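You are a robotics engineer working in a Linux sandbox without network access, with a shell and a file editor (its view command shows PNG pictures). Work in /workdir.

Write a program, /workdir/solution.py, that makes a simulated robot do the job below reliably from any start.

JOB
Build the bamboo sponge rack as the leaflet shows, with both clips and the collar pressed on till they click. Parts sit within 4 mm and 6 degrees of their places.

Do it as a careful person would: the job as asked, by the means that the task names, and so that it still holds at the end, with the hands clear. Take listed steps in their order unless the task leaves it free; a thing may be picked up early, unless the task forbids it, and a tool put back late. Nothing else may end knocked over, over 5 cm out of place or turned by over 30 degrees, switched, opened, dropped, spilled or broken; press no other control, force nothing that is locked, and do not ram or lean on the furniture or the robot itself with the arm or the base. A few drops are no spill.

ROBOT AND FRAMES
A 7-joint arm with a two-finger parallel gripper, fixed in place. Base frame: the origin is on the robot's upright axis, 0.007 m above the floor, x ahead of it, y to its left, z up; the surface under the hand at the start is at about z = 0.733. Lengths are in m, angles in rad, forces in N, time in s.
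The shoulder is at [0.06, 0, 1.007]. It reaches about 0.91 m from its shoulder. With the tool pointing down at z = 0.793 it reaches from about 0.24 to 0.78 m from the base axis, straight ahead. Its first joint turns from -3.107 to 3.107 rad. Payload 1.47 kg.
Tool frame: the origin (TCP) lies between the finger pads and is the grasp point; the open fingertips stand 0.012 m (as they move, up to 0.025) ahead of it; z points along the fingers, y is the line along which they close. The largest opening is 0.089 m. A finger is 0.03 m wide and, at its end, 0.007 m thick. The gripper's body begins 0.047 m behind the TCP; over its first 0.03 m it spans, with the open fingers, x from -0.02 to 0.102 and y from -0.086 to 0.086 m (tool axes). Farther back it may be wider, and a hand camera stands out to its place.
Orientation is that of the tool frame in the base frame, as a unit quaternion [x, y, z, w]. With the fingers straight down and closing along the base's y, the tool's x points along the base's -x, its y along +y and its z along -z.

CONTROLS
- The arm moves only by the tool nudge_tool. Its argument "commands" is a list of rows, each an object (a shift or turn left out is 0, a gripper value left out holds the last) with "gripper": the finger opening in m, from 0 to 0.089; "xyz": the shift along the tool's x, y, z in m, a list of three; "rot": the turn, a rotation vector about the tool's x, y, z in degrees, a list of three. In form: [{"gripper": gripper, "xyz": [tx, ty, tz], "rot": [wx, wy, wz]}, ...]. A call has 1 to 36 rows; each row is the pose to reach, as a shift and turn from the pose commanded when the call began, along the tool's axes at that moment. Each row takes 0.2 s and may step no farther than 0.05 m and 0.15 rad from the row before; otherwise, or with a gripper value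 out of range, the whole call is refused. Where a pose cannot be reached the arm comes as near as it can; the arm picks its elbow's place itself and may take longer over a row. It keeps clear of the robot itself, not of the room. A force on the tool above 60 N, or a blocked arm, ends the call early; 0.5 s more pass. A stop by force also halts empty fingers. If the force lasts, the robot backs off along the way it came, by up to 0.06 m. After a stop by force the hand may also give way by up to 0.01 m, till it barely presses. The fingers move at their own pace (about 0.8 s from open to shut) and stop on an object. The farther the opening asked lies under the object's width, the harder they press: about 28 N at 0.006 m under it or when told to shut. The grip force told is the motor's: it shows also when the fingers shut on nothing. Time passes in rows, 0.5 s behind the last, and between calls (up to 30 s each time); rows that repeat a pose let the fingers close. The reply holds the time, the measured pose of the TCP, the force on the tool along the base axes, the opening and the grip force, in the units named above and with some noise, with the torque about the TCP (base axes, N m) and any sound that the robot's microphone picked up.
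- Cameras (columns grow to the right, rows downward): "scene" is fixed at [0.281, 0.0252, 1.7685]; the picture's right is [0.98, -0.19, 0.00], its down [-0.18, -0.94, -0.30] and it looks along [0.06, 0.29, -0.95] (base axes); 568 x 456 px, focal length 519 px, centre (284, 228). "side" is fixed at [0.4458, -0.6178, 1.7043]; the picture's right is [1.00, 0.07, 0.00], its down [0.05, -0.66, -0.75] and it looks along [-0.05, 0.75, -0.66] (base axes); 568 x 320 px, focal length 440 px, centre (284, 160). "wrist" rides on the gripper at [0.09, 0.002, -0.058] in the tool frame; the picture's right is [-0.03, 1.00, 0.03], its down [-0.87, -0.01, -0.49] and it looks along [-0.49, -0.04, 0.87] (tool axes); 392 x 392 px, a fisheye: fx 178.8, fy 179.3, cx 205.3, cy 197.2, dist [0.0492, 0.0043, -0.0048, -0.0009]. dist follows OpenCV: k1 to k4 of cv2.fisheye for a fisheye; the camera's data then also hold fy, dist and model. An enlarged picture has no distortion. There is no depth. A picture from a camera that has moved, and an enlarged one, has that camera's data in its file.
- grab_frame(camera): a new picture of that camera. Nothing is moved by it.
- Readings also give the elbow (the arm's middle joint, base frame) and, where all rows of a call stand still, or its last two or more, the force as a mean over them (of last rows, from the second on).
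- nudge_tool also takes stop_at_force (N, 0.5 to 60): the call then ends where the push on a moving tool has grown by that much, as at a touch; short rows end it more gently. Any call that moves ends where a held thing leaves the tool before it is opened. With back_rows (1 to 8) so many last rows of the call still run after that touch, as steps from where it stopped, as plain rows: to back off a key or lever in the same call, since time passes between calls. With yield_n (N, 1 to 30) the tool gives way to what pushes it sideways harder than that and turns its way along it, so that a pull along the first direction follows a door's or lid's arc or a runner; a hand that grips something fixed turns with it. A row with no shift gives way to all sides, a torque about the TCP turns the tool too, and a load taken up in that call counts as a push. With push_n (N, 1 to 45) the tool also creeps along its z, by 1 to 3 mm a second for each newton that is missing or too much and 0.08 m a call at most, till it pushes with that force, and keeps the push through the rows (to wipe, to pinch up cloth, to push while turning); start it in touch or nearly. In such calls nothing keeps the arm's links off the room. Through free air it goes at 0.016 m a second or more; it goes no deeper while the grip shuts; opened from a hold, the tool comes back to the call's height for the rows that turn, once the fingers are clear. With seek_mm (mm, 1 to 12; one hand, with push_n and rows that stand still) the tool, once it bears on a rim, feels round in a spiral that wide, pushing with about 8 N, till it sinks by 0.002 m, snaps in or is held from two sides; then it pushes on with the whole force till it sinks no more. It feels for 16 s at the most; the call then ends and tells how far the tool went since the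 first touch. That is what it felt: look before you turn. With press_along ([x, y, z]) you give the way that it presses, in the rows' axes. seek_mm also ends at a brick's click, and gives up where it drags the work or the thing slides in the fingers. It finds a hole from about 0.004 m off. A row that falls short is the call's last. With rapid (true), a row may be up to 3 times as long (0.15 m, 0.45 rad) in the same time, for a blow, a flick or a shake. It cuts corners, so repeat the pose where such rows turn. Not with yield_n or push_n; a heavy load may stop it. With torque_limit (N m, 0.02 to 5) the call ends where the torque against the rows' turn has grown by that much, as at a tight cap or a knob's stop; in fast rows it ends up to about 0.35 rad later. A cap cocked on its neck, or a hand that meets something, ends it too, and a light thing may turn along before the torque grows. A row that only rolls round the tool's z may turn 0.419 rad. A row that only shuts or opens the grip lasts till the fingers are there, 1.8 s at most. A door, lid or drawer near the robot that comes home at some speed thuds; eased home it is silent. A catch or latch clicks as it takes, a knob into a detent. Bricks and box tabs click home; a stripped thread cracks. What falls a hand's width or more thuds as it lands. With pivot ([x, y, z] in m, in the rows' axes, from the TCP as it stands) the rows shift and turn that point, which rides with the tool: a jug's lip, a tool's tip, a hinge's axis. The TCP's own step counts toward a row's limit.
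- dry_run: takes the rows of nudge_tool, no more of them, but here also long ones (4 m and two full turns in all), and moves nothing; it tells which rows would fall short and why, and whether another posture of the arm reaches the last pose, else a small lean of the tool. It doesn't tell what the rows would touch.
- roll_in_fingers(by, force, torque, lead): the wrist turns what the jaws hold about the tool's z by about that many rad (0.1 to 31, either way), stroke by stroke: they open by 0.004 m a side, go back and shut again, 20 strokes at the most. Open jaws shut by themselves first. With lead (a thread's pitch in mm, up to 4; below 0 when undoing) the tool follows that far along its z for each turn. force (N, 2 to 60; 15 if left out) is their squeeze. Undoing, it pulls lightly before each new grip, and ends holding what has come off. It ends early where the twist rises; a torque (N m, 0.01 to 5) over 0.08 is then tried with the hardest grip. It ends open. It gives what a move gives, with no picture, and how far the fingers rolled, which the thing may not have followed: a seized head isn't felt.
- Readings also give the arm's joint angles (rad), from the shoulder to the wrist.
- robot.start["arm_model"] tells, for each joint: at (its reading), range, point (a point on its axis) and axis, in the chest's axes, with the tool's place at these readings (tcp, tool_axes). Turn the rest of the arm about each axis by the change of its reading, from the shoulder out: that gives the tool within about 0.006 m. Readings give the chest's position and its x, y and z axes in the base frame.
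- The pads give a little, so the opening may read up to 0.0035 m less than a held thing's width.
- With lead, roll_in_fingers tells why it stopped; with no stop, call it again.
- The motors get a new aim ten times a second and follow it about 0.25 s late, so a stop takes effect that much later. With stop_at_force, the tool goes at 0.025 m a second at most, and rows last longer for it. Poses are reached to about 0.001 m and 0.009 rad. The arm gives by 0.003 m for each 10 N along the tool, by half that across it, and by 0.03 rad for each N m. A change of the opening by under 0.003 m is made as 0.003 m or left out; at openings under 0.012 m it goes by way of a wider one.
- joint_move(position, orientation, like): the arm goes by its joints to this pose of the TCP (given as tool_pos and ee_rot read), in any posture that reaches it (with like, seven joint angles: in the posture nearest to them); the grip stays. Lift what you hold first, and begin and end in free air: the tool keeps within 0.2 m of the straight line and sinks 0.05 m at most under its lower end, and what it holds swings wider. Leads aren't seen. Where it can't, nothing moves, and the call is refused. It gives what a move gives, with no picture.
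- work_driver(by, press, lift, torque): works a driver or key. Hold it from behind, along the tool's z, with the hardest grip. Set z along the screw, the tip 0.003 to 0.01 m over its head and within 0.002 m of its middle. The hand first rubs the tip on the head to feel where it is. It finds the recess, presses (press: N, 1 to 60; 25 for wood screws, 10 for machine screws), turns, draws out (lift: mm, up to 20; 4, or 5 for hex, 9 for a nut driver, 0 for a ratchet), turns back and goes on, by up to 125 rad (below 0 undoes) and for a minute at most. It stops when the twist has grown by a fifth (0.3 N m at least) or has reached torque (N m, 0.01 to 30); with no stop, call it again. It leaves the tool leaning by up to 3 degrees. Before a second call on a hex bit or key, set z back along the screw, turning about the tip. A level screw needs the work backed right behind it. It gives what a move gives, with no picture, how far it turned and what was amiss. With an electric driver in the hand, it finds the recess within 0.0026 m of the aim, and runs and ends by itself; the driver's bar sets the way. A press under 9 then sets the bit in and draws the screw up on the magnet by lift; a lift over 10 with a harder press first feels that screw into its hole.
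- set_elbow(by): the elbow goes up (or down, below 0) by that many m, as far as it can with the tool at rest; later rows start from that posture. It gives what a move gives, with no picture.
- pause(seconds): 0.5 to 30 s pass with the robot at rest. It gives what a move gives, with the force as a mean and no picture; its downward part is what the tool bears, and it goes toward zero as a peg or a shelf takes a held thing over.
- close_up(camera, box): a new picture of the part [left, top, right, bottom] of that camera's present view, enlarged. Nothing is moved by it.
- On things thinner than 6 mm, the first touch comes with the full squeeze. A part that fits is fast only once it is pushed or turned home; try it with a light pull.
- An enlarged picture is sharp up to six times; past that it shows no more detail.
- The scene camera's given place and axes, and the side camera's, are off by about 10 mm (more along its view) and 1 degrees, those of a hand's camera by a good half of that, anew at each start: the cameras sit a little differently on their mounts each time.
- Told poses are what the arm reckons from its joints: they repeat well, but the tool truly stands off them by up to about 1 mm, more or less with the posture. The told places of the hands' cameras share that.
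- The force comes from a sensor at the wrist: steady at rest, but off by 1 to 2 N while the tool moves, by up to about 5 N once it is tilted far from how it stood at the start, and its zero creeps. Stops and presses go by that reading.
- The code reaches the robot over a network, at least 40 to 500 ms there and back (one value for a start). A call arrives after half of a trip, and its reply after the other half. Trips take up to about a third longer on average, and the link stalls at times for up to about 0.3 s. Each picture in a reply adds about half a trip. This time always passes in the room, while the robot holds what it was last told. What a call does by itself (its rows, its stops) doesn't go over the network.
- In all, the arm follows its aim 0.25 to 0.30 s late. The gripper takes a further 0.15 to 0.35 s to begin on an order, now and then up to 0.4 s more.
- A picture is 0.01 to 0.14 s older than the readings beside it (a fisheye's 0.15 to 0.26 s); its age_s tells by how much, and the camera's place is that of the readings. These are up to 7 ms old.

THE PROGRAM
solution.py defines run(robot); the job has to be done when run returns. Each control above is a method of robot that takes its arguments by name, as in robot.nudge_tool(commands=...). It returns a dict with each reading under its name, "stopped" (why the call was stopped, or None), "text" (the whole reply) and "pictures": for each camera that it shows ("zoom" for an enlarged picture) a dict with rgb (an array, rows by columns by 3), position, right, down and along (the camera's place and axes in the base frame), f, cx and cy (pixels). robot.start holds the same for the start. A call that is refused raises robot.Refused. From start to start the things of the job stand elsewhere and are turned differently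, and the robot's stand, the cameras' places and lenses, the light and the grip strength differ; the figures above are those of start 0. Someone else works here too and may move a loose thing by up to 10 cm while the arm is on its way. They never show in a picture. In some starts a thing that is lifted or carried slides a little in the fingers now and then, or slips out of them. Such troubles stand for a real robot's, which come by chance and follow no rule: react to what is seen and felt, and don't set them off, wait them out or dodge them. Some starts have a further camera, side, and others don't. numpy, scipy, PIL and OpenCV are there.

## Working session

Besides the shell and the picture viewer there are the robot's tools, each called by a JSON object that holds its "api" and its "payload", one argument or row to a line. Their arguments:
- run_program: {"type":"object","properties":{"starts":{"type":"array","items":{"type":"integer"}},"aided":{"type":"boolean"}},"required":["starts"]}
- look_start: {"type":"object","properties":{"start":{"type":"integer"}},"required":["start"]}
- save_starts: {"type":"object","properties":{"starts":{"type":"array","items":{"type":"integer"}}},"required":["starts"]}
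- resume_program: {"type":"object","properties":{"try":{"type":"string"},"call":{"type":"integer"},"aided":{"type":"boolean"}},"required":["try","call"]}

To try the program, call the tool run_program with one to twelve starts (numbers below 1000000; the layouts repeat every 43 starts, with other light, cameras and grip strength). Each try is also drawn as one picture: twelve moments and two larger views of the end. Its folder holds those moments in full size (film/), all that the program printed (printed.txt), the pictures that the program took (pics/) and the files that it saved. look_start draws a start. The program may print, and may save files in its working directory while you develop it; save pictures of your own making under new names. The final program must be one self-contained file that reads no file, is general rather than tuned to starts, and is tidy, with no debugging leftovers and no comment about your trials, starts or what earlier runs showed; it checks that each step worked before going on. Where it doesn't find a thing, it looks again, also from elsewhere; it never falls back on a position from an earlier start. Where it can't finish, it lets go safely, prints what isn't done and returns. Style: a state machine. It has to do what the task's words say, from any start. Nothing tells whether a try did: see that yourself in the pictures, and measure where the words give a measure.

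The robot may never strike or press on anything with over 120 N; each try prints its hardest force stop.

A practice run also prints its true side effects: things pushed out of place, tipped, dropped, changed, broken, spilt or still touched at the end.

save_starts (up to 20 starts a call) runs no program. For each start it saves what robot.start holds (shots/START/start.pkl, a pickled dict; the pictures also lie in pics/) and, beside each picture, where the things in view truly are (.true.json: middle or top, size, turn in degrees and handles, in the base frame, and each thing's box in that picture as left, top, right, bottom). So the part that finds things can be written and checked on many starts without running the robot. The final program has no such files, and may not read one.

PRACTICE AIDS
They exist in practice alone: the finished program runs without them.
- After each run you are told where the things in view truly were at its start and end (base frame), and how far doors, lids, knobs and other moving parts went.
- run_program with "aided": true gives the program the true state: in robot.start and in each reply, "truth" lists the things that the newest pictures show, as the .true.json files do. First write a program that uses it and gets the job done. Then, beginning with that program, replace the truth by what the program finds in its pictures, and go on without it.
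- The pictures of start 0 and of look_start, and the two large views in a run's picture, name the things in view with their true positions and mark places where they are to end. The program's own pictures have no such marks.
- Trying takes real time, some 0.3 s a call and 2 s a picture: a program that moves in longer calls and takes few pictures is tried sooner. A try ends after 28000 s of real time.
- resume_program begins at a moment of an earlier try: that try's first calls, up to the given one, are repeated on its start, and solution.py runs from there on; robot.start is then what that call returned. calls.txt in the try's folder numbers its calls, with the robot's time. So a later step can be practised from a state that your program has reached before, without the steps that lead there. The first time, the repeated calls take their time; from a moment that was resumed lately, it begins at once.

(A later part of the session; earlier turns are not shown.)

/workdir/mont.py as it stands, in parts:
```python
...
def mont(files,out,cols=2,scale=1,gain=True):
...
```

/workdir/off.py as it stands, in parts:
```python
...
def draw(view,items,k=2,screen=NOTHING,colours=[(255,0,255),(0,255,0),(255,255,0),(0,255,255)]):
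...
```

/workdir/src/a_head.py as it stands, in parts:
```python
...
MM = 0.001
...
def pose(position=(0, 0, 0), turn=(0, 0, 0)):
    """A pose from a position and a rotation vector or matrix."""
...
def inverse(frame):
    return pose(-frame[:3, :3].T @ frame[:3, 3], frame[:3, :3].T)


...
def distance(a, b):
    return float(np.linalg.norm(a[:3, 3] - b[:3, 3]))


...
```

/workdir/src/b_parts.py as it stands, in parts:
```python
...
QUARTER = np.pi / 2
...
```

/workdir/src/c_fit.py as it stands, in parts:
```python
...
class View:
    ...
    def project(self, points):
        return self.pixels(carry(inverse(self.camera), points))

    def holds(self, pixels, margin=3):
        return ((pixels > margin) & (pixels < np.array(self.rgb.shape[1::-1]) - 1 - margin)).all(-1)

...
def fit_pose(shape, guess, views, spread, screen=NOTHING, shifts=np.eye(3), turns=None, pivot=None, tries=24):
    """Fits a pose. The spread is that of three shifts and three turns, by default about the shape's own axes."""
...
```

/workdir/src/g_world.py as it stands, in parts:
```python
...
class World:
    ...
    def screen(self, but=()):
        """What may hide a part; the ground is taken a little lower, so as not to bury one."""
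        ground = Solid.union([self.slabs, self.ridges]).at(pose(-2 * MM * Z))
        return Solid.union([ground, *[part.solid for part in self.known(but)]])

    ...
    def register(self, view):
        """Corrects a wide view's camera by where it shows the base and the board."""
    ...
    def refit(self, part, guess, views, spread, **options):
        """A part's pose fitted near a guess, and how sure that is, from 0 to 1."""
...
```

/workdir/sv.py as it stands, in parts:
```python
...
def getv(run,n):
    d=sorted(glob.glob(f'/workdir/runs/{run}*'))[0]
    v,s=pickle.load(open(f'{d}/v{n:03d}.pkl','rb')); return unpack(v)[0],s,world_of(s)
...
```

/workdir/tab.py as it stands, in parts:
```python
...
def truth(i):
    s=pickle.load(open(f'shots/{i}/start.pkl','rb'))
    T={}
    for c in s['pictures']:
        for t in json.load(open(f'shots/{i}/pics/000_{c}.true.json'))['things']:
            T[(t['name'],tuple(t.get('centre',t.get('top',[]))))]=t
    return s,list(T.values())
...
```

```bash
cd /workdir && cat src/e_arm.py; cat tp.py; cat dev_log.py; cat sv.py; cat off.py; cat lg.sh tr.sh
```

```text
# ---------------------------------------------------------------------------------------- the arm

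WIDEST = 0.089
SETTLE_FORCE, PRESS_FORCE = 7.0, 45.0
CREEP = 1.5 * MM        # the length of a row where a touch is to be felt
ROUGH_BOARD = 0.75       # a first guess at the height of the work


class Trouble(Exception):
    """A step did not work out; the job goes on from a fresh look."""


def fingertip(opening):
    """How far the fingertips stand ahead of the TCP."""
    return float(np.sqrt(0.055 ** 2 - (0.0355 - (WIDEST - opening) / 2) ** 2) - 0.03)


def finger_shape(opening):
    """The fingers' outline as the wrist camera sees it, in the tool frame."""
    shape = Shape(1.0)
    tip, pad = fingertip(opening) / MM, opening / 2 / MM
    chains = [[(15.1, 2.2, -1.7), (15.1, 7.2, -1.7), (15.1, 7.2, -14)],
              [(13, 0, -1.7), (-14.7, 0, -1.7), (-14.7, 0, -31)]]
    for side, chain in itertools.product((-1, 1), chains):
        corners = np.add(chain, (0, pad, tip)) * (1, side, 1)
        for a, b in zip(corners, corners[1:]):
            shape.line(a, b, X, X)
        shape.fill((-14, side * (pad + 1), tip - 30), (14, side * (pad + 7), tip - 3))
    return shape.done(1)


def hand_solid(opening, mount):
    """The hand in the tool frame, as it hides things; with a mount, as it needs room: with camera and hull."""
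    tip, pad = fingertip(opening) / MM, opening / 2 / MM
    boxes = [[(-22, -45, -77), (22, 45, -47)], [(-39, -53, -150), (39, 53, -77)],
             [(-66, -22, -145), (-39, 22, -90)], [(-47, -47, -290), (47, 47, -150)]]
    knuckle = np.interp(pad, (0, 12, 22, 44), (58, 55, 53, 42))
    steps = [(0, 16, 7.2), (16, 38, 11.5), (38, 46, 20), (46, 56, 34), (56, 64, 44), (64, tip + 100, knuckle)]
    for side, (near, far, thick) in itertools.product((-1, 1), steps):
        boxes.append([(-16, side * pad, tip - far), (16, side * (pad + thick), tip - near)])
    if mount is None:
        return Solid.of_corners(np.array(boxes) * MM)
    lens = mount[:3, 3] / MM
    boxes += [[lens + (-13, -14, -38), lens + (27, 14, 12)], [(39, -8, -130), lens + (10, 8, -30)]]
    backs = [pose(np.multiply((0, side * (pad + 7.2), tip), MM), side * 0.42 * X) @ pose((0, -side * 3 * MM, -0.03))
             for side in (-1, 1)]
    return Solid.union([Solid.of_corners(np.array(boxes) * MM), Solid(backs, [(0.016, 3 * MM, 0.03)] * 2)])


def limb_solid(points):
    """Upper arm, forearm and wrist, from the points on the joints' axes."""
    frames, halves = [], []
    for a, b, radius in ((0, 3, 0.075), (3, 5, 0.065), (5, 6, 0.05)):
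        way = points[b] - points[a]
        frames.append(pose(points[a] + way / 2, turn_onto(Z, way)))
        halves.append((radius, radius, np.linalg.norm(way) / 2 + (0.05 if b < 6 else 0)))
    return Solid(frames, halves)


def pointing_down(yaw, lean=0.0):
    """The tool's axes with its x (the camera's side) at the yaw, leaning about its y."""
    return (pose(turn=yaw * Z) @ pose(turn=np.pi * X) @ pose(turn=lean * Y))[:3, :3]


class Arm:
    """Moves the robot and takes its pictures."""

    def __init__(self, robot):
        self.robot, self.reading = robot, robot.start
        self.kinematics = Kinematics(robot.start)
        self.aim = pose(robot.start["tool_pos"], self.kinematics.tool[:3, :3])
        self.frames = {name: robot.grab_frame(camera=name)["pictures"][name] for name in ("scene", "wrist")}
        self.mount = inverse(self.aim) @ camera_pose(self.frames["wrist"])
        self.errors = {"scene": np.eye(4), "wrist": np.eye(4)}    # each camera's true pose in its told one
        self.steady, self.clicked, self.tare = True, False, np.zeros(3)

    @property
    def joints(self):
        return np.array(self.reading["joint angles"])

    @property
    def opening(self):
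        return float(np.clip(self.reading["grip_width"], 0, WIDEST))

    @property
    def force(self):
        return np.array(self.reading.get("mean force", self.reading["ft_force"])) - self.tare

    @property
    def tool(self):
        return pose(self.reading["tool_pos"], Rotation.from_quat(self.reading["ee_rot"]).as_matrix())

    def _note(self, reply, steady):
        self.reading, self.steady = reply, steady
        for sound in re.findall("click|snap|pop", " ".join(re.findall("heard.*", reply["text"]))):
            self.clicked = sound != "pop"

    def _lose_aim(self):
        """After a move that fell short, takes the pose where the arm comes to rest as the commanded one."""
        self.rest()
        self.aim = self.tool

    def glide(self, goal, pace=0.04, touch=None):
        """Moves straight to the goal, `pace` metres a row; tells whether it got there without a stop."""
        while True:
            step = inverse(self.aim) @ goal
            shift, turn = step[:3, 3], turn_of(step)
            count = 1 + int(max(np.linalg.norm(shift) / pace, np.linalg.norm(turn) / min(0.13, 8 * pace)))
            shares = np.minimum(np.arange(1, count + 3) / count, 1)[:36]
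            rows = [{"xyz": (share * shift).tolist(), "rot": np.degrees(share * turn).tolist()} for share in shares]
            guard = {"stop_at_force": float(touch)} if touch else {}
            self._note(self.robot.nudge_tool(commands=rows, **guard), steady=True)
            self.aim = self.aim @ pose(shares[-1] * shift, shares[-1] * turn)
            astray = distance(self.aim, self.tool) > 0.015 + 1.5 * MM * np.linalg.norm(self.force)
            if astray or self.reading["stopped"] or "out of reach" in self.reading["text"]:
                self._lose_aim()
                return False
            if shares[-1] == 1:
                return True

    def move(self, goal, pace=0.04):
        if not self.glide(goal, pace):
            raise Trouble("the arm was held up")

    def swing(self, goal, joints):
        """Moves by the joints to a pose, in a given posture."""
        if np.allclose(goal, self.aim, atol=1e-4) and np.abs(joints - self.joints).max() < 0.2:
            return
        try:
            reply = self.robot.joint_move(position=goal[:3, 3].tolist(), like=joints.tolist(),
                                          orientation=Rotation.from_matrix(goal[:3, :3]).as_quat().tolist())
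        except self.robot.Refused as refusal:
            if np.abs(joints - self.joints).max() < 0.4:
                raise Trouble(f"the arm cannot go there: {refusal}") from refusal
            halfway = (joints + self.joints) / 2
            self.swing(self.kinematics.forward(halfway[None])[0][0], halfway)
            self.swing(goal, joints)
            return
        self._note(reply, steady=False)
        self.aim = goal
        if reply["stopped"] or distance(goal, self.tool) > 0.005:
            self._lose_aim()
            raise Trouble("the arm was held up")

    def lower(self, goal):
        """Creeps from free air toward the goal till a touch; forces count from what was felt in the air."""
        self.tare += self.force
        self.glide(goal, CREEP, touch=6)

    def press(self, level, force):
        """Presses down in steps, giving way to the side, till a click, the force or the level; then eases off."""
        start = self.aim
        while not self.clicked and self.force[2] < force and self.tool[2, 3] > level:
            give = np.clip(0.6 * self.force[:2], -2, 2)
            if distance(self.aim, start) > 0.06 or not self.glide(shifted(self.aim, np.append(give, -3.5) * MM), CREEP):
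                break
        if distance(self.aim, self.tool) > 2 * MM:
            self.glide(pose(self.tool[:3, 3] - MM * Z, start[:3, :3]), 3 * CREEP)

    def grip(self, opening):
        row = {"gripper": float(np.clip(opening, 0, WIDEST))}
        self._note(self.robot.nudge_tool(commands=[row] * 4), steady=True)

    def rest(self):
        self._note(self.robot.pause(seconds=0.5), steady=True)

    def body(self, joints):
        """The whole arm in a posture."""
        tools, _, points = self.kinematics.forward(joints[None])
        return Solid.union([limb_solid(points[0]), hand_solid(self.opening, self.mount).at(tools[0])])

    def _close_up(self, name, low, high):
        data = self.frames[name]
        corners = np.array(list(itertools.product(*zip(low, high))))
        if data.get("model") == "fisheye":
            corners = cv2.fisheye.distortPoints(corners[None], np.eye(3), np.array(data["dist"], float))[0]
        pixels = corners * (data["f"], data.get("fy", data["f"])) + (data["cx"], data["cy"])
        box = np.clip(np.sort(pixels, axis=0)[1:3] + [[-2], [2]], 0, data["rgb"].shape[1::-1])
        return self.robot.close_up(camera=name, box=box.round().astype(int).ravel().tolist())["pictures"]["zoom"]

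    def _mosaic(self, name, low, high, tiles):
        """One picture of a window, given in tangents, pieced together from close-ups."""
        need = (high - low) / self.frames[name]["rgb"].shape[1::-1]
        counts = np.ceil(tiles * need / need.max() - 0.2).clip(1).astype(int)
        focal = float((counts / need).min())
        cuts = [np.linspace(0, size, n + 1).astype(int) for size, n in zip((high - low) * focal, counts)]
        rgb = np.zeros((cuts[1][-1], cuts[0][-1], 3), np.uint8)
        for (left, right), (top, bottom) in itertools.product(*[zip(cut, cut[1:]) for cut in cuts]):
            left, top = max(0, left - 6), max(0, top - 6)
            corner = low + np.divide((left, top), focal)
            tile = self._close_up(name, corner, low + np.divide((right, bottom), focal))
            ratio = tile["f"] / focal
            warp = np.c_[ratio * np.eye(2), corner * tile["f"] + (tile["cx"], tile["cy"]) + (ratio - 1) / 2]
            piece = cv2.warpAffine(tile["rgb"].astype(np.float32), warp, (int(right - left), int(bottom - top)),
                                   flags=cv2.INTER_CUBIC | cv2.WARP_INVERSE_MAP, borderMode=cv2.BORDER_REPLICATE)
            place = rgb[top:bottom, left:right]
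            shared = place.any(2)
            place[:] = np.clip(piece * (place[shared].sum(0) + 1) / (piece[shared].sum(0) + 1), 0, 255).round()
        return {**tile, "rgb": rgb, "f": focal, "cx": -low[0] * focal, "cy": -low[1] * focal}

    def look(self, name, points, margin=0.01, tiles=1):
        """A list with a close view of the points; it is empty if the camera does not have them in view."""
        data = self.frames[name]
        told = self.aim @ self.mount if name == "wrist" else camera_pose(data)
        field = (np.array([(0, 0), data["rgb"].shape[1::-1]]) - (data["cx"], data["cy"])) / data["f"]
        local = carry(inverse(told @ self.errors[name]), points)
        depth = np.maximum(local[:, 2:], 0.02)
        low = np.clip(((local[:, :2] - margin) / depth).min(0), *field.clip(-1.1, 1.1))
        high = np.clip(((local[:, :2] + margin) / depth).max(0), *field.clip(-1.1, 1.1))
        if (high - low).min() * data["f"] < 16:
            return []
        if not self.steady:
            self.rest()
        picture = self._mosaic(name, low, high, tiles) if tiles > 1 else self._close_up(name, low, high)
        told = camera_pose(picture)
        if name == "scene":
            return [View(picture, told @ self.errors[name], self.body(self.joints))]
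        tool = told @ inverse(self.mount)
        hand = hand_solid(self.opening, None).at(tool)
        return [View(picture, told @ self.errors[name], Solid(hand.frames, hand.halves + 0.4 * MM), tool)]


"""offline planner test on true layouts"""
import os; os.environ['OMP_NUM_THREADS']=os.environ['OPENBLAS_NUM_THREADS']='1'
from off import *
class FakeRobot:
    def __init__(s,st): s.start=st
    def grab_frame(s,camera): return s.start
def true_world(n):
    for m in (n,n+43):
        s,T=tab.truth(m)
        if len(T)>=14: break
    b=tab.base_of(T); p=[t for t in T if t['name']=='end panel'][0]; sc=p['size'][2]/.140
    W=World(pose([*b['centre'][:2],b['foot_top_z'][0]],np.radians(b['yaw'])*Z),sc)
    W.leaflet=leaflet_shape().done(1).solid.at(W.rack@pose((0,.215,-.003)))
    for t in T:
        if t['name'] in W.kinds:
            k=W.kinds[t['name']]; P=pose(t['centre'],np.radians(t['yaw'])*Z)
            if t['tilt'] and t['tilt']>60 and k.name!='cloth rail': P=P@pose(turn=QUARTER*X)
            if W.lost(k): W.lost(k)[0].pose=W.laid(k,P)
    if n==16:
        from sv import getv
        W=getv('019_start16',17)[2]
    return s,W
def one(n):
    s,W=true_world(n); arm=Arm(FakeRobot(s)); P=Planner(arm,W); o=f'{n}:'; t=time.time(); M=Mover(arm,W)
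    def route(x):
        try:
            T=x.part.pose@x.grasp; H=P.hover(T,x.part); (j,),_=arm.kinematics.solve(H[None])
            M._route(H,j,hand_solid(x.opening,arm.mount))
            T=shifted(T,0.03*Z); (j,),_=arm.kinematics.solve(T[None]); arm.aim=T; arm.reading={'joint angles':j,'grip_width':x.width}
            M.held,M.hold=x.part,x.hold
            H=shifted(x.goal,(x.part.kind.entry+.025)*Z)@inverse(x.hold); (j,),_=arm.kinematics.solve(H[None]); M._route(H,j,M.load()); r=''
        except Trouble: r=' NOROUTE'+('held' if M.held else '')
        M.held=None; x.part.pose=x.goal; H=P.hover(x.goal@inverse(x.hold),x.part); (j,),_=arm.kinematics.solve(H[None]); arm.aim=H; arm.reading={'joint angles':j,'grip_width':x.width+.006}
        return r
    def say(x):
        a,b=[np.degrees(lean_of(T@inverse(x.hold))) for T in (x.part.pose,x.goal)]; k=x.part.kind
        o=f" {'' if x.seat else 'ASIDE '}{k.name[-4:]} {x.cost:.1f}"+(f" L{a:.0f}/{b:.0f}" if max(a,b)>3 else '')+(f" p{(x.opening-x.width)*1e3:.0f}" if x.opening-x.width<.015 else '')+(f" w{x.width*1e3:.0f}" if abs(x.width-k.pinches[0].width)>.002 else '')+','
        r=route(x); return o+r if x.cost>4 or r or not x.seat else ''
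    for p in P.hemmed_in():
        x=P.to_aside(p); o+=' EARLY'+(say(x) if x else ' none')
    for seat in W.seats:
        if not [p for p in W.loose() if p.kind is seat.kind]: o+=f' [{seat.kind.name} unseen]'; continue
        for _ in range(4):
            x=P.next_move(seat)
            if not x: o+=f' FAIL({seat.kind.name})'; break
            o+=say(x)
            if x.seat: seat.part=x.part; break
    return o+f' {time.time()-t:.0f}s'
if __name__=='__main__':
    from multiprocessing import Pool
    with Pool(2) as p:
        for o in p.imap(one,list(map(int,sys.argv[1:])) or range(20)): print(o,flush=True)


# ---- dev hooks
import time, pickle, os
np.set_printoptions(precision=1, suppress=True, linewidth=170)
LOG = open('log.txt', 'w'); T0 = time.time(); J = [None]; N = [0]
def log(*a): print(*a, file=LOG, flush=True)
def rel(a, b):
    R = J[0].world.rack[:3, :3].T
    return f"{R @ (b[:3,3]-a[:3,3])*1e3}{np.degrees(R @ turn_of(b @ inverse(a)))}"
def pack(o):
    if isinstance(o, View): return dict(rgb=o.rgb, f=o.focal, cx=o.centre[0]+.5, cy=o.centre[1]+.5, camera=o.camera, blind=(o.blind.frames, o.blind.halves), tool=o.tool)
    if isinstance(o, (list, tuple)): return [pack(x) for x in o]
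    if isinstance(o, dict): return {k: pack(x) for k, x in o.items()}
    return o
def snapshot():
    j = J[0]; w = j.world; ix = lambda L, x: L.index(x) if x in L else None
    return dict(rack=w.rack, scale=w.scale, poses=[p.pose for p in w.parts], seats=[ix(w.parts, s.part) for s in w.seats], leaflet=(w.leaflet.frames, w.leaflet.halves),
                errors=j.arm.errors, clicked=[p.clicked for p in w.parts], origin=j.origin, held=ix(w.parts, j.mover.held), hold=j.mover.hold, opening=j.arm.opening, aim=j.arm.aim, joints=j.arm.joints, mount=j.arm.mount,
                plan=j.plan and tuple(j.plan._replace(part=ix(w.parts, j.plan.part), seat=ix(w.seats, j.plan.seat))))
def hook(cls, name, after=None, before=None):
    old = getattr(cls, name)
    def new(self, *a, **k):
        b = before(self, *a, **k) if before else None
        r = old(self, *a, **k)
        if after: after(self, r, b, *a, **k)
        return r
    setattr(cls, name, new)
def b_step(self, state):
    J[0] = self; log(f"== {state.name} real {time.time()-T0:.0f} sim {self.arm.reading['time_s']:.1f}")
    pickle.dump((state.name, snapshot()), open(f"state_{self.arm.reading['time_s']:07.1f}_{state.name}.pkl", 'wb')) if state.name in ('CHOOSE','SURVEY','INSERT','INSPECT') else None
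def a_step(self, r, b, state):
    w = self.world
    if r is State.RECOVER: log('   TROUBLE')
    if state is State.SURVEY: log('   ' + '; '.join(f"{p.kind.name[-6:]} " + ('LOST' if p.pose is None else f"{(inverse(w.rack)@p.pose)[:3,3]*1e3}T{np.degrees(np.arccos(np.clip(p.pose[2,2],-1,1))):.0f}") for p in w.parts if p not in [s.part for s in w.seats]))
    if r is State.APPROACH:
        p = self.plan; log(f"   PLAN {p.part.kind.name} seat {w.seats.index(p.seat) if p.seat else None} cost {p.cost:.1f} from {(inverse(w.rack)@p.part.pose)[:3,3]*1e3} to {(inverse(w.rack)@p.goal)[:3,3]*1e3} w {p.width*1e3:.0f} open {p.opening*1e3:.0f} lean {np.degrees([lean_of(T@inverse(p.hold)) for T in (p.part.pose,p.goal)])} tcp {inverse(p.hold)[:3,3]*1e3}")
hook(Job, 'step', a_step, b_step)
def a_look(self, r, b, name, *a, **k):
    if r and J[0]:
        N[0] += 1; pickle.dump((pack(r), snapshot()), open(f'v{N[0]:03d}.pkl', 'wb')); log(f'   view {N[0]} {name} {r[0].rgb.shape[:2]}')
hook(Arm, 'look', a_look)
def a_note(self, r, b, reply, steady):
    extra = [l for l in reply['text'].split('\n') if l.strip() and not l.startswith(('time_s','tool_pos','ee_rot','ft_','mean force','grip_w','finger_f','joint ang','elbow','chest','joints allow','stopped in row'))] + [(k, reply[k]) for k in reply if 'sound' in k]
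    log(f"      t {reply['time_s']:.1f} at {(inverse(J[0].world.rack)@self.tool)[:3,3]*1e3} F {np.array(reply['ft_force'])} w {reply['grip_width']*1e3:.1f} {'STOP '+reply['stopped'].replace('the force on the tool changed by as much as was asked','touch').split(';')[0] if reply['stopped'] else ''} {str(extra or '')[:150]}")
hook(Arm, '_note', a_note)
hook(World, 'recheck', lambda s, r, b, part, views: log(f"   recheck {part.kind.name} sure {r.sure:.2f} n {r.count} moved {rel(b, part.kind.nearest(r.pose,b))}"), lambda s, part, views: part.pose)
hook(World, 'locate', lambda s, r, b, seat, views, p: log(f"   locate sure {r.sure:.2f} n {r.count} off {rel(s.rack@seat.place, r.pose)}" + (f" part-seat {rel(seat.kind.nearest(r.pose,p.pose), p.pose)}" if p.pose is not None else '')))
hook(World, '_follow_up', lambda s, r, b, part, *a: log(f"   follow {part.kind.name} sure {r.sure:.2f} n {r.count} at {(inverse(s.rack)@r.pose)[:3,3]*1e3} up {r.pose[2,:3]} real {time.time()-T0:.0f}"))
hook(World, 'compare', lambda s, r, b, part, goal, views: log(f"   verify {part.kind.name} sure {LAST[-2].sure:.2f}/{LAST[-1].sure:.2f} n {r[0].count} offset {r[1]*1e3:.1f} off {rel(goal, part.kind.nearest(r[0].pose,goal))}"))
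LAST = []
hook(World, 'refit', lambda s, r, b, *a, **k: LAST.append(r))
hook(Job, 'see_hold', lambda s, r, b, views: log(f"   hold sure {[round(f.sure,2) for f in LAST]} n {LAST[-1].count} change {(s.mover.hold@inverse(b))[:3,3]*1e3}{np.degrees(turn_of(s.mover.hold@inverse(b)))}"), lambda s, views: (LAST.clear(), s.mover.hold)[1])
hook(Job, 'sits', lambda s, r, b, *a, **k: log(f"   sits {r}"))
_run = run
def run(robot):
    if os.path.exists('/workdir/resume.pkl') and robot.start['time_s'] > 1:
        name, s = pickle.load(open('/workdir/resume.pkl', 'rb')); j = J[0] = Job(robot); w = World(s['rack'], s['scale']); j.adopt(w)
        j.arm.errors, j.arm.aim, j.arm.mount, j.oriented = s['errors'], s['aim'], s['mount'], True; w.leaflet = Solid(*s['leaflet']); j.adopt(w)
        get = lambda L, i: None if i is None else L[i]
        for p, q, P, i in zip(w.parts, w.seats, s['poses'], s['seats']): p.pose, q.part = P, get(w.parts, i)
        for p, c in zip(w.parts, s.get('clicked', [])): p.clicked = c
        j.origin = s.get('origin')
        j.mover.held, j.mover.hold = get(w.parts, s['held']), s['hold']
        if s['plan']: p = Plan(*s['plan']); j.plan = p._replace(part=get(w.parts, p.part), seat=get(w.seats, p.seat))
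        state = State[name]
    else:
        j = J[0] = Job(robot); state = State.ORIENT
    while state is not State.DONE and not os.path.exists('/workdir/STOP') and j.troubles < int(open('/workdir/MAXTROUBLE').read()):
        state = j.step(state)
    print('real', round(time.time()-T0), 'troubles', j.troubles, 'open', len(j.world.open_seats()))
"""sv.py RUN n n n : overlays of logged views (the world as it stood at the NEXT view)"""
from off import *
def world_of(s):
    w=World(s['rack'],s['scale']); w.leaflet=Solid(*s['leaflet'])
    for p,q,P,i in zip(w.parts,w.seats,s['poses'],s['seats']): p.pose,q.part=P,None if i is None else w.parts[i]
    return w
def getv(run,n):
    d=sorted(glob.glob(f'/workdir/runs/{run}*'))[0]
    v,s=pickle.load(open(f'{d}/v{n:03d}.pkl','rb')); return unpack(v)[0],s,world_of(s)
if __name__=='__main__':
    ims=[]; size=int(sys.argv[2])
    for n in map(int,sys.argv[3:]):
        v,s,w=getv(sys.argv[1],n)
        try: _,s2,w=getv(sys.argv[1],n+1)
        except Exception: s2=s
        if s['held'] is not None and v.tool is not None: w.parts[s['held']].pose=v.tool@(s2['hold'] if s2['held']==s['held'] else s['hold'])
        ims.append(draw(v,[(w.base,w.rack,2)]+[(p.kind.shape,p.pose,int(p not in w.loose())) for p in w.known()],size/max(v.rgb.shape),w.screen()))
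    mont(ims,'/tmp/m.png',min(len(ims),1600//size),1,False)
"""offline helpers: loads the current src and recorded data"""
import glob,pickle,time,sys,json
for _f in sorted(glob.glob('/workdir/src/*.py')): exec(compile(open(_f).read(),_f,'exec'))
from mont import mont
np.set_printoptions(precision=2,suppress=True,linewidth=170)
def unpack(o):
    if isinstance(o,dict) and 'rgb' in o and 'blind' in o:
        v=View(o,o['camera'],Solid(*o['blind'])); v.tool=o.get('tool'); v.opening=o.get('opening'); return v
    if isinstance(o,dict): return {k:unpack(x) for k,x in o.items()}
    if isinstance(o,list): return [unpack(x) for x in o]
    return o
def load(path): return unpack(pickle.load(open(path,'rb')))
def draw(view,items,k=2,screen=NOTHING,colours=[(255,0,255),(0,255,0),(255,255,0),(0,255,255)]):
    im=cv2.resize(view.rgb,None,fx=k,fy=k,interpolation=cv2.INTER_CUBIC).astype(float); im=(np.clip(im/np.percentile(im,99),0,1)**.7*255).astype('uint8')
    for n,(sh,T,*c) in enumerate(items):
        p,t,_=sh.edges_from(carry(np.linalg.inv(T),view.eye)); p=carry(T,p); p=p[carry(inverse(view.camera),p)[:,2]>.01]; p=p[~Solid.union([view.blind,screen]).hides(p,view.eye)]
        d=2 if k>=2 else 1
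        for u in view.project(p):
            u=np.round((u+.5)*k-d/2).astype(int)
            if (u>=0).all(): im[u[1]:u[1]+d,u[0]:u[0]+d]=colours[c[0] if c else 0]
    return im
import tab
RUNS=sorted(glob.glob('/workdir/runs/01[0-2]_start*/data.pkl'))
def number(path): return int(path.split('start')[1].split('/')[0])
def things(n):
    T={}
    for i in (n%43,n%43+43):
        L=tab.truth(i)[1]; z=[t for t in L if t['name']=='end panel'][0]['centre'][2]
        for t in L: T.setdefault((t['name'],round(t['centre'][0],2),round(t['centre'][1],2)),t)
    return list(T.values())
#!/bin/bash
# short log: lg.sh RUN [from-pattern]
sed -n "/${2:-== CHOOSE}/,\$p" $(ls -d runs/$1* | head -1)/log.txt | awk '/^      t/ && !/STOP|\[.*\[.*\[/ {next} /^== (CHOOSE|APPROACH|GRASP|CARRY|RELEASE)/ {next} /^   view/ {v=$2; next} /^   (locate|recheck)/ {print "v" v $0; next} {print}' | sed 's/  */ /g; s/\[ /[/g; s/ \]/]/g' | cut -c1-${3:-170}
#!/bin/bash
# lines before each trouble: tr.sh RUN [n]
./lg.sh $1 ORIENT | grep -v "follow\|verify\|recheck .*holder" | awk -v n=${2:-5} '/PLAN/{p=$0} {b[NR]=$0} /TROUBLE/{print "--" p; for(i=NR-n;i<NR;i++) if (b[i]!=p) print b[i]}' | cut -c1-150
```

```bash
cd /workdir && for r in 019_start16 019_start0 019_start10 019_start18; do echo "#### $r"; awk '/== SURVEY/{n++} n==1' runs/$r/log.txt | sed '/== CHOOSE/,$d' | grep -v "^      t" | sed 's/  */ /g' | awk '/view/{printf "%s%s ", $2,substr($3,1,1); next} /follow/ && $0 !~ /sure 0\.[012]/ {print}' | cut -c1-110; done | head -120
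```

```text
#### 019_start16
9s 10w 11w 12w  follow end panel sure 0.67 n 904 at [185.6 57.1 66.5] up [-0. 0. 1.] real 58
 follow brush holder sure 0.81 n 431 at [334.9 99.5 45.3] up [-0. 0. 1.] real 76
 follow scourer holder sure 0.80 n 317 at [350.7 22.4 20.5] up [-0. -0. 1.] real 77
 follow brush collar sure 0.80 n 364 at [309.8 -97. 9.4] up [-0. -0. 1.] real 77
 follow rail clip sure 0.49 n 351 at [ 61.9 -121.1 7.3] up [ 0. 0. -1.] real 77
 follow rail clip sure 0.47 n 480 at [193.1 -80.9 7.6] up [ 0. -0. -1.] real 78
 follow rail clip sure 0.46 n 480 at [193.1 -80.9 7.6] up [ 0. -0. -1.] real 78
 follow rail clip sure 0.46 n 480 at [193.1 -80.9 7.6] up [ 0. -0. -1.] real 79
 follow rail clip sure 0.48 n 480 at [193.1 -80.9 7.6] up [ 0. -0. -1.] real 79
 follow rail clip sure 0.52 n 418 at [193.3 -80.9 7.9] up [-1. -0. -0.] real 80
 follow rail clip sure 0.52 n 418 at [193.3 -80.9 7.9] up [-1. -0. -0.] real 81
 follow rail clip sure 0.31 n 89 at [361.7 17.1 9.3] up [-1. -0. 0.1] real 82
 follow rail clip sure 0.53 n 380 at [193. -81.1 7.8] up [-1. 0. 0.] real 83
 follow slat sure 0.39 n 397 at [ 275.8 -130.5 5.2] up [ 0. -0.1 1. ] real 84
 follow slat sure 0.39 n 400 at [ 268.9 -130.6 5.1] up [ 0. -0.1 1. ] real 85
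 follow slat sure 0.70 n 378 at [-305. 9.1 10.5] up [0. 0. 1.] real 85
 follow slat sure 0.66 n 568 at [-164.9 -126. 10.8] up [-0. -0. 1.] real 85
 follow slat sure 0.52 n 446 at [-340.3 8.5 9.5] up [0. 0. 1.] real 86
 follow slat sure 0.86 n 131 at [-305.7 9.2 -10.2] up [0. 0.1 1. ] real 86
 follow slat sure 0.41 n 519 at [ 28.1 165.5 -0.6] up [-0. -0.2 1. ] real 87
 follow slat sure 0.33 n 404 at [-24.7 -92.3 5. ] up [ 0. -0.3 1. ] real 87
 follow slat sure 0.51 n 262 at [-155.5 -130.6 5.8] up [-0. -0.2 1. ] real 87
 follow slat sure 0.71 n 378 at [-305. 9.1 10.5] up [0. 0. 1.] real 88
 follow slat sure 0.42 n 202 at [-265. -129.6 2.7] up [ 0. -0.1 1. ] real 88
 follow slat sure 0.38 n 479 at [-398.4 46.3 -1.4] up [0. 0. 1.] real 88
 follow slat sure 0.51 n 446 at [-340.3 8.5 9.5] up [0. 0. 1.] real 89
 follow slat sure 0.31 n 321 at [233.1 21.1 12.6] up [ 0.3 -0.1 1. ] real 89
 follow slat sure 0.51 n 443 at [-342.3 9. 9.8] up [ 0. -0. 1.] real 91
 follow slat sure 0.43 n 370 at [-305. 47.4 10.5] up [ 0. -0. 1.] real 91
 follow slat sure 0.50 n 444 at [-342.3 8.9 9.7] up [ 0. -0. 1.] real 92
 follow slat sure 0.49 n 255 at [-147.6 17.3 -3.6] up [-0. 0.3 1. ] real 92
 follow slat sure 0.50 n 304 at [-401.7 48.9 -12.6] up [ 0. -0. 1.] real 93
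 follow slat sure 0.43 n 262 at [-146.5 3.1 -3.2] up [-0. 0.2 1. ] real 93
 follow slat sure 0.38 n 349 at [28.8 91. 1.6] up [0. 0.1 1. ] real 95
 follow slat sure 0.40 n 356 at [-23.8 91. 1.4] up [0. 0.1 1. ] real 96
 follow slat sure 0.41 n 519 at [ 28. 165.7 -0.9] up [-0. -0.2 1. ] real 97
 follow slat sure 0.30 n 456 at [-35.3 -84.1 19.5] up [-0. -0.1 1. ] real 97
 follow slat sure 0.67 n 689 at [ 26.5 174.3 -7.3] up [0. 1. 0.] real 98
 follow slat sure 0.33 n 238 at [233.2 9.9 -0.4] up [0.2 0.1 1. ] real 99
 follow slat sure 0.36 n 379 at [83.8 81.6 -1.7] up [0. 0.7 0.7] real 100
 follow slat sure 0.69 n 687 at [ 26.5 174.3 -7.5] up [ 0. 1. -0.] real 102
 follow slat sure 0.65 n 537 at [-408. 47.8 -6.8] up [ 0. -1. -0.] real 102
 follow cloth rail sure 0.54 n 384 at [-345.6 9.2 7.9] up [-0. 0. 1.] real 104
13s 14w 15w 16w  follow end panel sure 0.32 n 728 at [233.2 4. 66.4] up [-0. 0. 1.] real 138
 follow end panel sure 0.47 n 744 at [233.1 30.7 66.4] up [-0. 0. 1.] real 141
 follow end panel sure 0.66 n 773 at [233.2 57.1 66.3] up [-0. -0. 1.] real 157
#### 019_start0
9s 10w 11w 12w  follow end panel sure 0.32 n 935 at [190.2 31.3 69. ] up [0. 0. 1.] real 49
 follow end panel sure 0.60 n 959 at [190.3 58.4 68.9] up [0. 0. 1.] real 50
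 follow end panel sure 0.59 n 710 at [239. 58.4 68.9] up [-0. -0. 1.] real 51
 follow brush holder sure 0.78 n 369 at [310.5 106. 46.5] up [-0. 0. 1.] real 52
 follow scourer holder sure 0.76 n 303 at [314.2 -1.5 21.4] up [-0. -0. 1.] real 53
 follow brush collar sure 0.69 n 384 at [ 247.2 -113.4 9.5] up [-0. 0. 1.] real 54
 follow rail clip sure 0.76 n 263 at [ 50.4 -127.4 7.9] up [-0. 0. 1.] real 55
 follow rail clip sure 0.80 n 193 at [ 120.6 -130.4 7.7] up [0. 0. 1.] real 55
 follow slat sure 0.47 n 440 at [-183.8 8.1 -2.1] up [ 0. -0.2 1. ] real 58
 follow slat sure 0.73 n 676 at [-190. 9.4 11.3] up [-0. 0. 1.] real 63
 follow slat sure 0.69 n 467 at [-249.6 81.1 11. ] up [ 0. -0. 1.] real 63
 follow slat sure 0.67 n 479 at [-421.6 -6.8 6.6] up [-0.1 -0.1 1. ] real 64
 follow slat sure 0.53 n 389 at [-225.7 8.7 -3.5] up [ 0. -0.2 1. ] real 65
 follow slat sure 0.32 n 396 at [ -79.6 -134.5 2.8] up [-0. -0. 1.] real 65
 follow slat sure 0.30 n 395 at [ -82.6 -134.5 2.8] up [-0. -0. 1.] real 66
 follow slat sure 0.44 n 408 at [-226.8 -36.7 -4. ] up [ 0. -0.1 1. ] real 67
 follow slat sure 0.38 n 194 at [-190. -35.9 -9.9] up [ 0. 0. -1.] real 67
 follow slat sure 0.30 n 274 at [ 278. -132.4 1.3] up [-0. 0.2 1. ] real 68
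 follow slat sure 0.41 n 342 at [-37.9 -87.8 2.4] up [ 0. -0.3 0.9] real 68
 follow slat sure 0.73 n 467 at [-249.6 81.1 11. ] up [ 0. -0. 1.] real 73
 follow slat sure 0.52 n 162 at [-251. 79.8 -3. ] up [ 0. -0.4 -0.9] real 73
 follow slat sure 0.70 n 531 at [-230.9 9.4 11.3] up [0. 0. 1.] real 73
 follow cloth rail sure 0.47 n 384 at [-332.3 8.1 8.2] up [-0. 0. 1.] real 75
 follow cloth rail sure 0.42 n 384 at [-330.6 16.1 8.6] up [ 0. -0. 1.] real 76
 follow cloth rail sure 0.39 n 320 at [145.3 148.6 1.2] up [-0. -0. 1.] real 76
 follow cloth rail sure 0.41 n 384 at [-327.5 1.5 8.6] up [-0. -0. 1.] real 78
 follow cloth rail sure 0.39 n 231 at [-374.4 60.9 -2. ] up [-0. 0. 1.] real 79
 follow cloth rail sure 0.47 n 360 at [-328. 7. 1.5] up [0. 0. 1.] real 79
 follow cloth rail sure 0.34 n 309 at [-285.2 -130.5 -0.9] up [-0. 0. 1.] real 80
 follow cloth rail sure 0.36 n 182 at [-374.9 33.5 -3.2] up [0. 0. 1.] real 80
 follow cloth rail sure 0.34 n 361 at [-92.7 94.4 8.8] up [-0.1 0. 1. ] real 83
 follow cloth rail sure 0.36 n 435 at [-150.5 160.5 3.4] up [-0. -0. 1.] real 84
 follow cloth rail sure 0.30 n 317 at [283. 145.5 9.8] up [0. 0. 1.] real 86
 follow cloth rail sure 0.30 n 292 at [245.8 148.7 1.4] up [ 0. -0. 1.] real 86
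#### 019_start10
9s 10w 11w 12w  follow end panel sure 0.62 n 785 at [237.2 58.1 67.9] up [ 0. -0. 1.] real 40
 follow end panel sure 0.33 n 732 at [189. 3.9 67.6] up [ 0. -0. 1.] real 41
 follow end panel sure 0.67 n 970 at [188.8 58.1 67.7] up [-0. 0. 1.] real 41
 follow brush holder sure 0.88 n 424 at [358.1 9.4 46.4] up [-0. -0. 1.] real 42
 follow scourer holder sure 0.84 n 331 at [255.6 -97.7 20.6] up [-0. 0. 1.] real 42
 follow brush collar sure 0.79 n 365 at [ 361.4 -110.1 9.2] up [-0. -0. 1.] real 42
 follow rail clip sure 0.65 n 276 at [ 59.8 130.5 7.8] up [ 0. -0. 1.] real 43
 follow rail clip sure 0.79 n 207 at [ -43.8 -126.9 7.9] up [-0. -0. 1.] real 43
 follow slat sure 0.34 n 284 at [ 175.7 -128.6 -0.3] up [0. 0.4 0.9] real 45
 follow slat sure 0.34 n 289 at [ 197. -129.2 -0.3] up [0. 0.3 0.9] real 45
 follow slat sure 0.65 n 457 at [-310.2 9.4 10.8] up [-0. 0. 1.] real 46
 follow slat sure 0.73 n 383 at [-269.5 9.2 11. ] up [0. 0. 1.] real 47
 follow slat sure 0.37 n 328 at [-170.3 -130.9 -0.1] up [-0. 0.2 1. ] real 47
 follow slat sure 0.35 n 304 at [-213.8 -130.4 -0.1] up [-0. 0.2 1. ] real 48
 follow slat sure 0.32 n 665 at [-179.6 -26.2 10.9] up [ 0. -0. 1.] real 49
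 follow slat sure 0.35 n 343 at [ 84.4 -128.2 -0.5] up [0. 0.4 0.9] real 51
 follow slat sure 0.38 n 334 at [ 84.2 -128.4 -0.5] up [0. 0.4 0.9] real 52
 follow slat sure 0.75 n 683 at [-188.3 9.3 11.1] up [0. 0. 1.] real 54
 follow slat sure 0.37 n 312 at [-373.2 94.3 -2.2] up [-0. 0.2 1. ] real 55
 follow slat sure 0.39 n 406 at [-261.3 -23.5 11.5] up [-0. -0. 1.] real 61
 follow slat sure 0.73 n 456 at [-269.3 9.2 11.2] up [ 0. -0. 1.] real 62
 follow slat sure 0.73 n 536 at [-228.8 9.3 11.1] up [-0. 0. 1.] real 63
 follow cloth rail sure 0.69 n 390 at [-372.1 117.8 4.7] up [-0. -0. 1.] real 65
#### 019_start18
9s 10w 11w 12w  follow end panel sure 0.59 n 1079 at [192.2 59.2 69. ] up [-0. 0. 1.] real 43
 follow end panel sure 0.57 n 670 at [241.5 59.1 69.4] up [-0. 0. 1.] real 46
 follow brush holder sure 0.71 n 438 at [332.7 119.9 46.3] up [-0. 0. 1.] real 47
 follow scourer holder sure 0.81 n 266 at [292.9 22.4 21.1] up [-0. 0. 1.] real 47
 follow brush collar sure 0.78 n 373 at [319.7 -70.3 9.7] up [-0. 0. 1.] real 47
 follow rail clip sure 0.67 n 222 at [ -38.7 -121.7 7.9] up [ 0. -0. 1.] real 48
 follow rail clip sure 0.39 n 84 at [292.5 23.5 6. ] up [0.3 0.1 0.9] real 48
 follow rail clip sure 0.32 n 88 at [290.4 22.1 4.9] up [ 0. -0.2 1. ] real 48
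 follow rail clip sure 0.82 n 207 at [ 261.1 -198.5 -3.1] up [0. 0. 1.] real 49
 follow slat sure 0.67 n 686 at [-173.1 14.6 11. ] up [-0. 0. 1.] real 51
 follow slat sure 0.70 n 379 at [-316.2 9.2 11.1] up [0. 0. 1.] real 51
 follow slat sure 0.30 n 473 at [-161.3 -135.7 10.8] up [-0. 0. 1.] real 51
 follow slat sure 0.67 n 686 at [-173.1 14.6 11. ] up [-0. 0. 1.] real 52
```

```bash
cd /workdir && cat > t18.py <<'E'
from sv import *
run='019_start16'
_,_,w=getv(run,17)
vs=[getv(run,n)[0] for n in (9,10,11,12,14,15,16)]
for v in vs: w.register(v)
ims=[]
for p in [p for p in w.parts if p.kind.name=='rail clip']:
    P=p.pose
    up=pose(P[:3,3],np.arctan2(-P[0,1],P[1,1])*Z)
    for name,G in (('up',up),('down',up@pose(turn=np.pi*X)),('side',up@pose(turn=QUARTER*Y)),('side2',up@pose(turn=-QUARTER*Y))):
        f=w.refit(p,G,vs[:4],[2*MM,2*MM,4*MM,.12,.12,.12],tries=60); print(name,round(f.sure,2),f.count, [round(w.refit(p,G,[v],[2*MM,2*MM,2*MM,.03,.03,.05],tries=60).sure,2) for v in vs])
    for v in vs:
        u=v.project(P[:3,3]); r=int(.035*v.focal/distance(v.camera,P))
        if v.holds(u,r):
            u=u.astype(int); im=v.rgb[u[1]-r:u[1]+r,u[0]-r:u[0]+r]; ims.append(cv2.resize(im,(160,160),interpolation=cv2.INTER_CUBIC))
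mont(ims,'/tmp/m.png',5,1,False)
print([ (t['name'],t['tilt'],t['size']) for t in tab.truth(16)[1] if 'clip' in t['name']])
E
python3 t18.py
```

```text
up 0.49 222 [np.float64(0.58), np.float64(0.0), np.float64(0.38), np.float64(0.15), np.float64(0.42), np.float64(0.61), np.float64(0.0)]
down 0.51 328 [np.float64(0.51), np.float64(0.0), np.float64(0.54), np.float64(0.37), np.float64(0.48), 0.49, np.float64(0.0)]
side 0.47 297 [np.float64(0.55), np.float64(0.0), np.float64(0.39), np.float64(0.19), np.float64(0.46), 0.58, np.float64(0.0)]
side2 0.53 236 [np.float64(0.48), np.float64(0.0), np.float64(0.5), np.float64(0.35), np.float64(0.48), 0.54, np.float64(0.0)]
up 0.46 336 [np.float64(0.59), np.float64(0.0), np.float64(0.56), np.float64(0.49), np.float64(0.42), 0.72, np.float64(0.0)]
down 0.45 457 [np.float64(0.49), np.float64(0.0), 0.49, np.float64(0.52), np.float64(0.44), 0.55, np.float64(0.0)]
side 0.53 381 [0.61, np.float64(0.0), 0.55, np.float64(0.46), np.float64(0.5), 0.59, np.float64(0.0)]
side2 0.52 418 [np.float64(0.58), np.float64(0.0), 0.54, np.float64(0.65), np.float64(0.54), 0.5, np.float64(0.0)]
[('rail clip', 0, [0.018, 0.044, 0.015]), ('rail clip', 0, [0.018, 0.044, 0.015])]
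```

View /tmp/m.png

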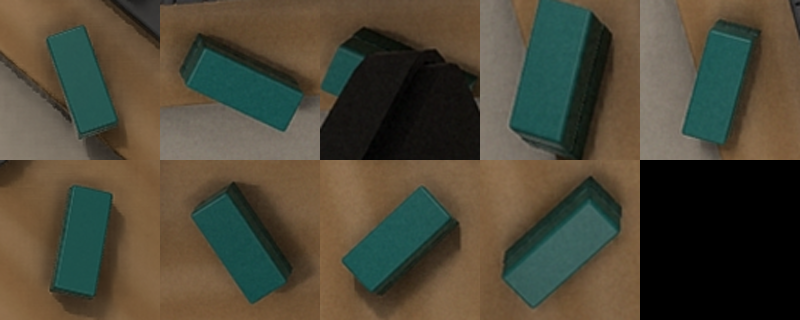

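```bash
cd /workdir && cat > t18.py <<'E'
from sv import *
run='019_start16'
_,_,w=getv(run,17); print(w.scale)
vs=[getv(run,n)[0] for n in (9,10,11,12)]
for v in vs: print(w.register(v))
ims=[]
for p in [p for p in w.parts if p.kind.name=='rail clip']:
    P=p.pose
    up=pose(P[:3,3],np.arctan2(-P[0,1],P[1,1])*Z)
    f=w.refit(p,up,vs[:4],[2*MM,2*MM,4*MM,.12,.12,.12],tries=60); print(f.sure,(inverse(w.rack)@f.pose)[:3]*[1,1,1,1e3])
    for v in vs:
        u=v.project(P[:3,3]); r=int(.032*v.focal/distance(v.camera,P))
        if v.holds(u,r*.5):
            u=u.astype(int); k=4; im=draw(v,[(p.kind.shape,f.pose)],k)[max(0,u[1]-r)*k:(u[1]+r)*k,max(0,u[0]-r)*k:(u[0]+r)*k]; ims.append(cv2.resize(im,(260,260),interpolation=cv2.INTER_CUBIC))
mont(ims,'/tmp/m.png',3,1,False)
E
python3 t18.py
```

```text
0.9497746274349428
Fit(values=array([ 0.,  0.,  0.,  0., -0., -0.]), support=0.7123782760315953, count=1403)
Fit(values=array([-0.,  0.,  0.,  0.,  0., -0.]), support=0.6272293428827572, count=569)
Fit(values=array([-0.,  0., -0.,  0.,  0.,  0.]), support=0.6527128558360478, count=1325)
Fit(values=array([ 0.,  0.,  0.,  0., -0., -0.]), support=0.6031599566499715, count=513)
0.4850757243567923 [[  -0.5     0.87   -0.01   61.9 ]
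 [  -0.86   -0.5    -0.02 -121.05]
 [  -0.03    0.      1.      7.34]]
0.4634275635389995 [[ -0.88   0.48  -0.02 193.12]
 [ -0.47  -0.88  -0.02 -80.9 ]
 [ -0.03  -0.01   1.     7.74]]
```

View /tmp/m.png

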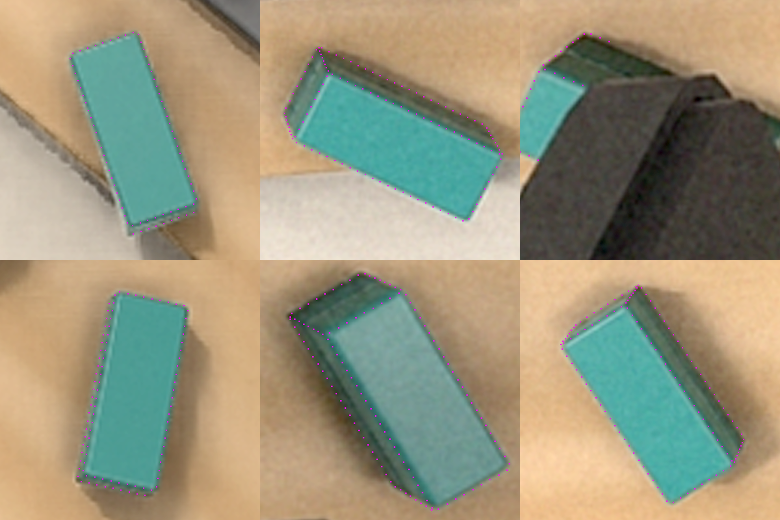

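```bash
cd /workdir && cat > t18.py <<'E'
from sv import *
for run in ('019_start16','019_start0','019_start10','019_start18'):
    _,_,w=getv(run,17 if run.endswith('16') else 13)
    vs=[getv(run,n)[0] for n in (9,10,11,12)]
    for v in vs: w.register(v)
    for p in [p for p in w.parts if p.kind.name=='rail clip' and p.pose is not None]:
        P=p.pose; o=''
        up=pose(P[:3,3],np.arctan2(-P[0,1],P[1,1])*Z)
        for name,G in (('up',up),('down',up@pose(turn=np.pi*X)),('side',up@pose(turn=QUARTER*Y)),('side2',up@pose(turn=-QUARTER*Y))):
            sp=[2*MM,2*MM,4*MM,.12,.12,.12]
            f=w.refit(p,G,vs[:4],sp,tries=60); g=fit_pose(p.kind.shape,G,vs,sp,w.screen(but=[p]),tries=60)[1]; o+=f' {name} {f.sure:.2f}/{g.support:.2f} n{f.count}'
        print(run[-2:],o)
E
python3 t18.py
```

```text
16  up 0.49/0.76 n222 down 0.51/0.54 n328 side 0.47/0.49 n297 side2 0.53/0.55 n236
16  up 0.46/0.68 n336 down 0.45/0.49 n457 side 0.53/0.53 n381 side2 0.52/0.52 n418
t0  up 0.79/0.79 n193 down 0.54/0.54 n290 side 0.54/0.54 n173 side2 0.47/0.47 n179
t0  up 0.75/0.75 n263 down 0.54/0.54 n383 side 0.59/0.59 n312 side2 0.52/0.52 n319
10  up 0.79/0.79 n223 down 0.57/0.57 n319 side 0.60/0.60 n271 side2 0.61/0.61 n250
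10  up 0.65/0.74 n276 down 0.55/0.55 n387 side 0.60/0.60 n355 side2 0.57/0.57 n322
18  up 0.81/0.81 n176 down 0.55/0.55 n279 side 0.71/0.71 n248 side2 0.66/0.66 n253
18  up 0.66/0.75 n222 down 0.56/0.56 n318 side 0.59/0.59 n253 side2 0.53/0.53 n241
```

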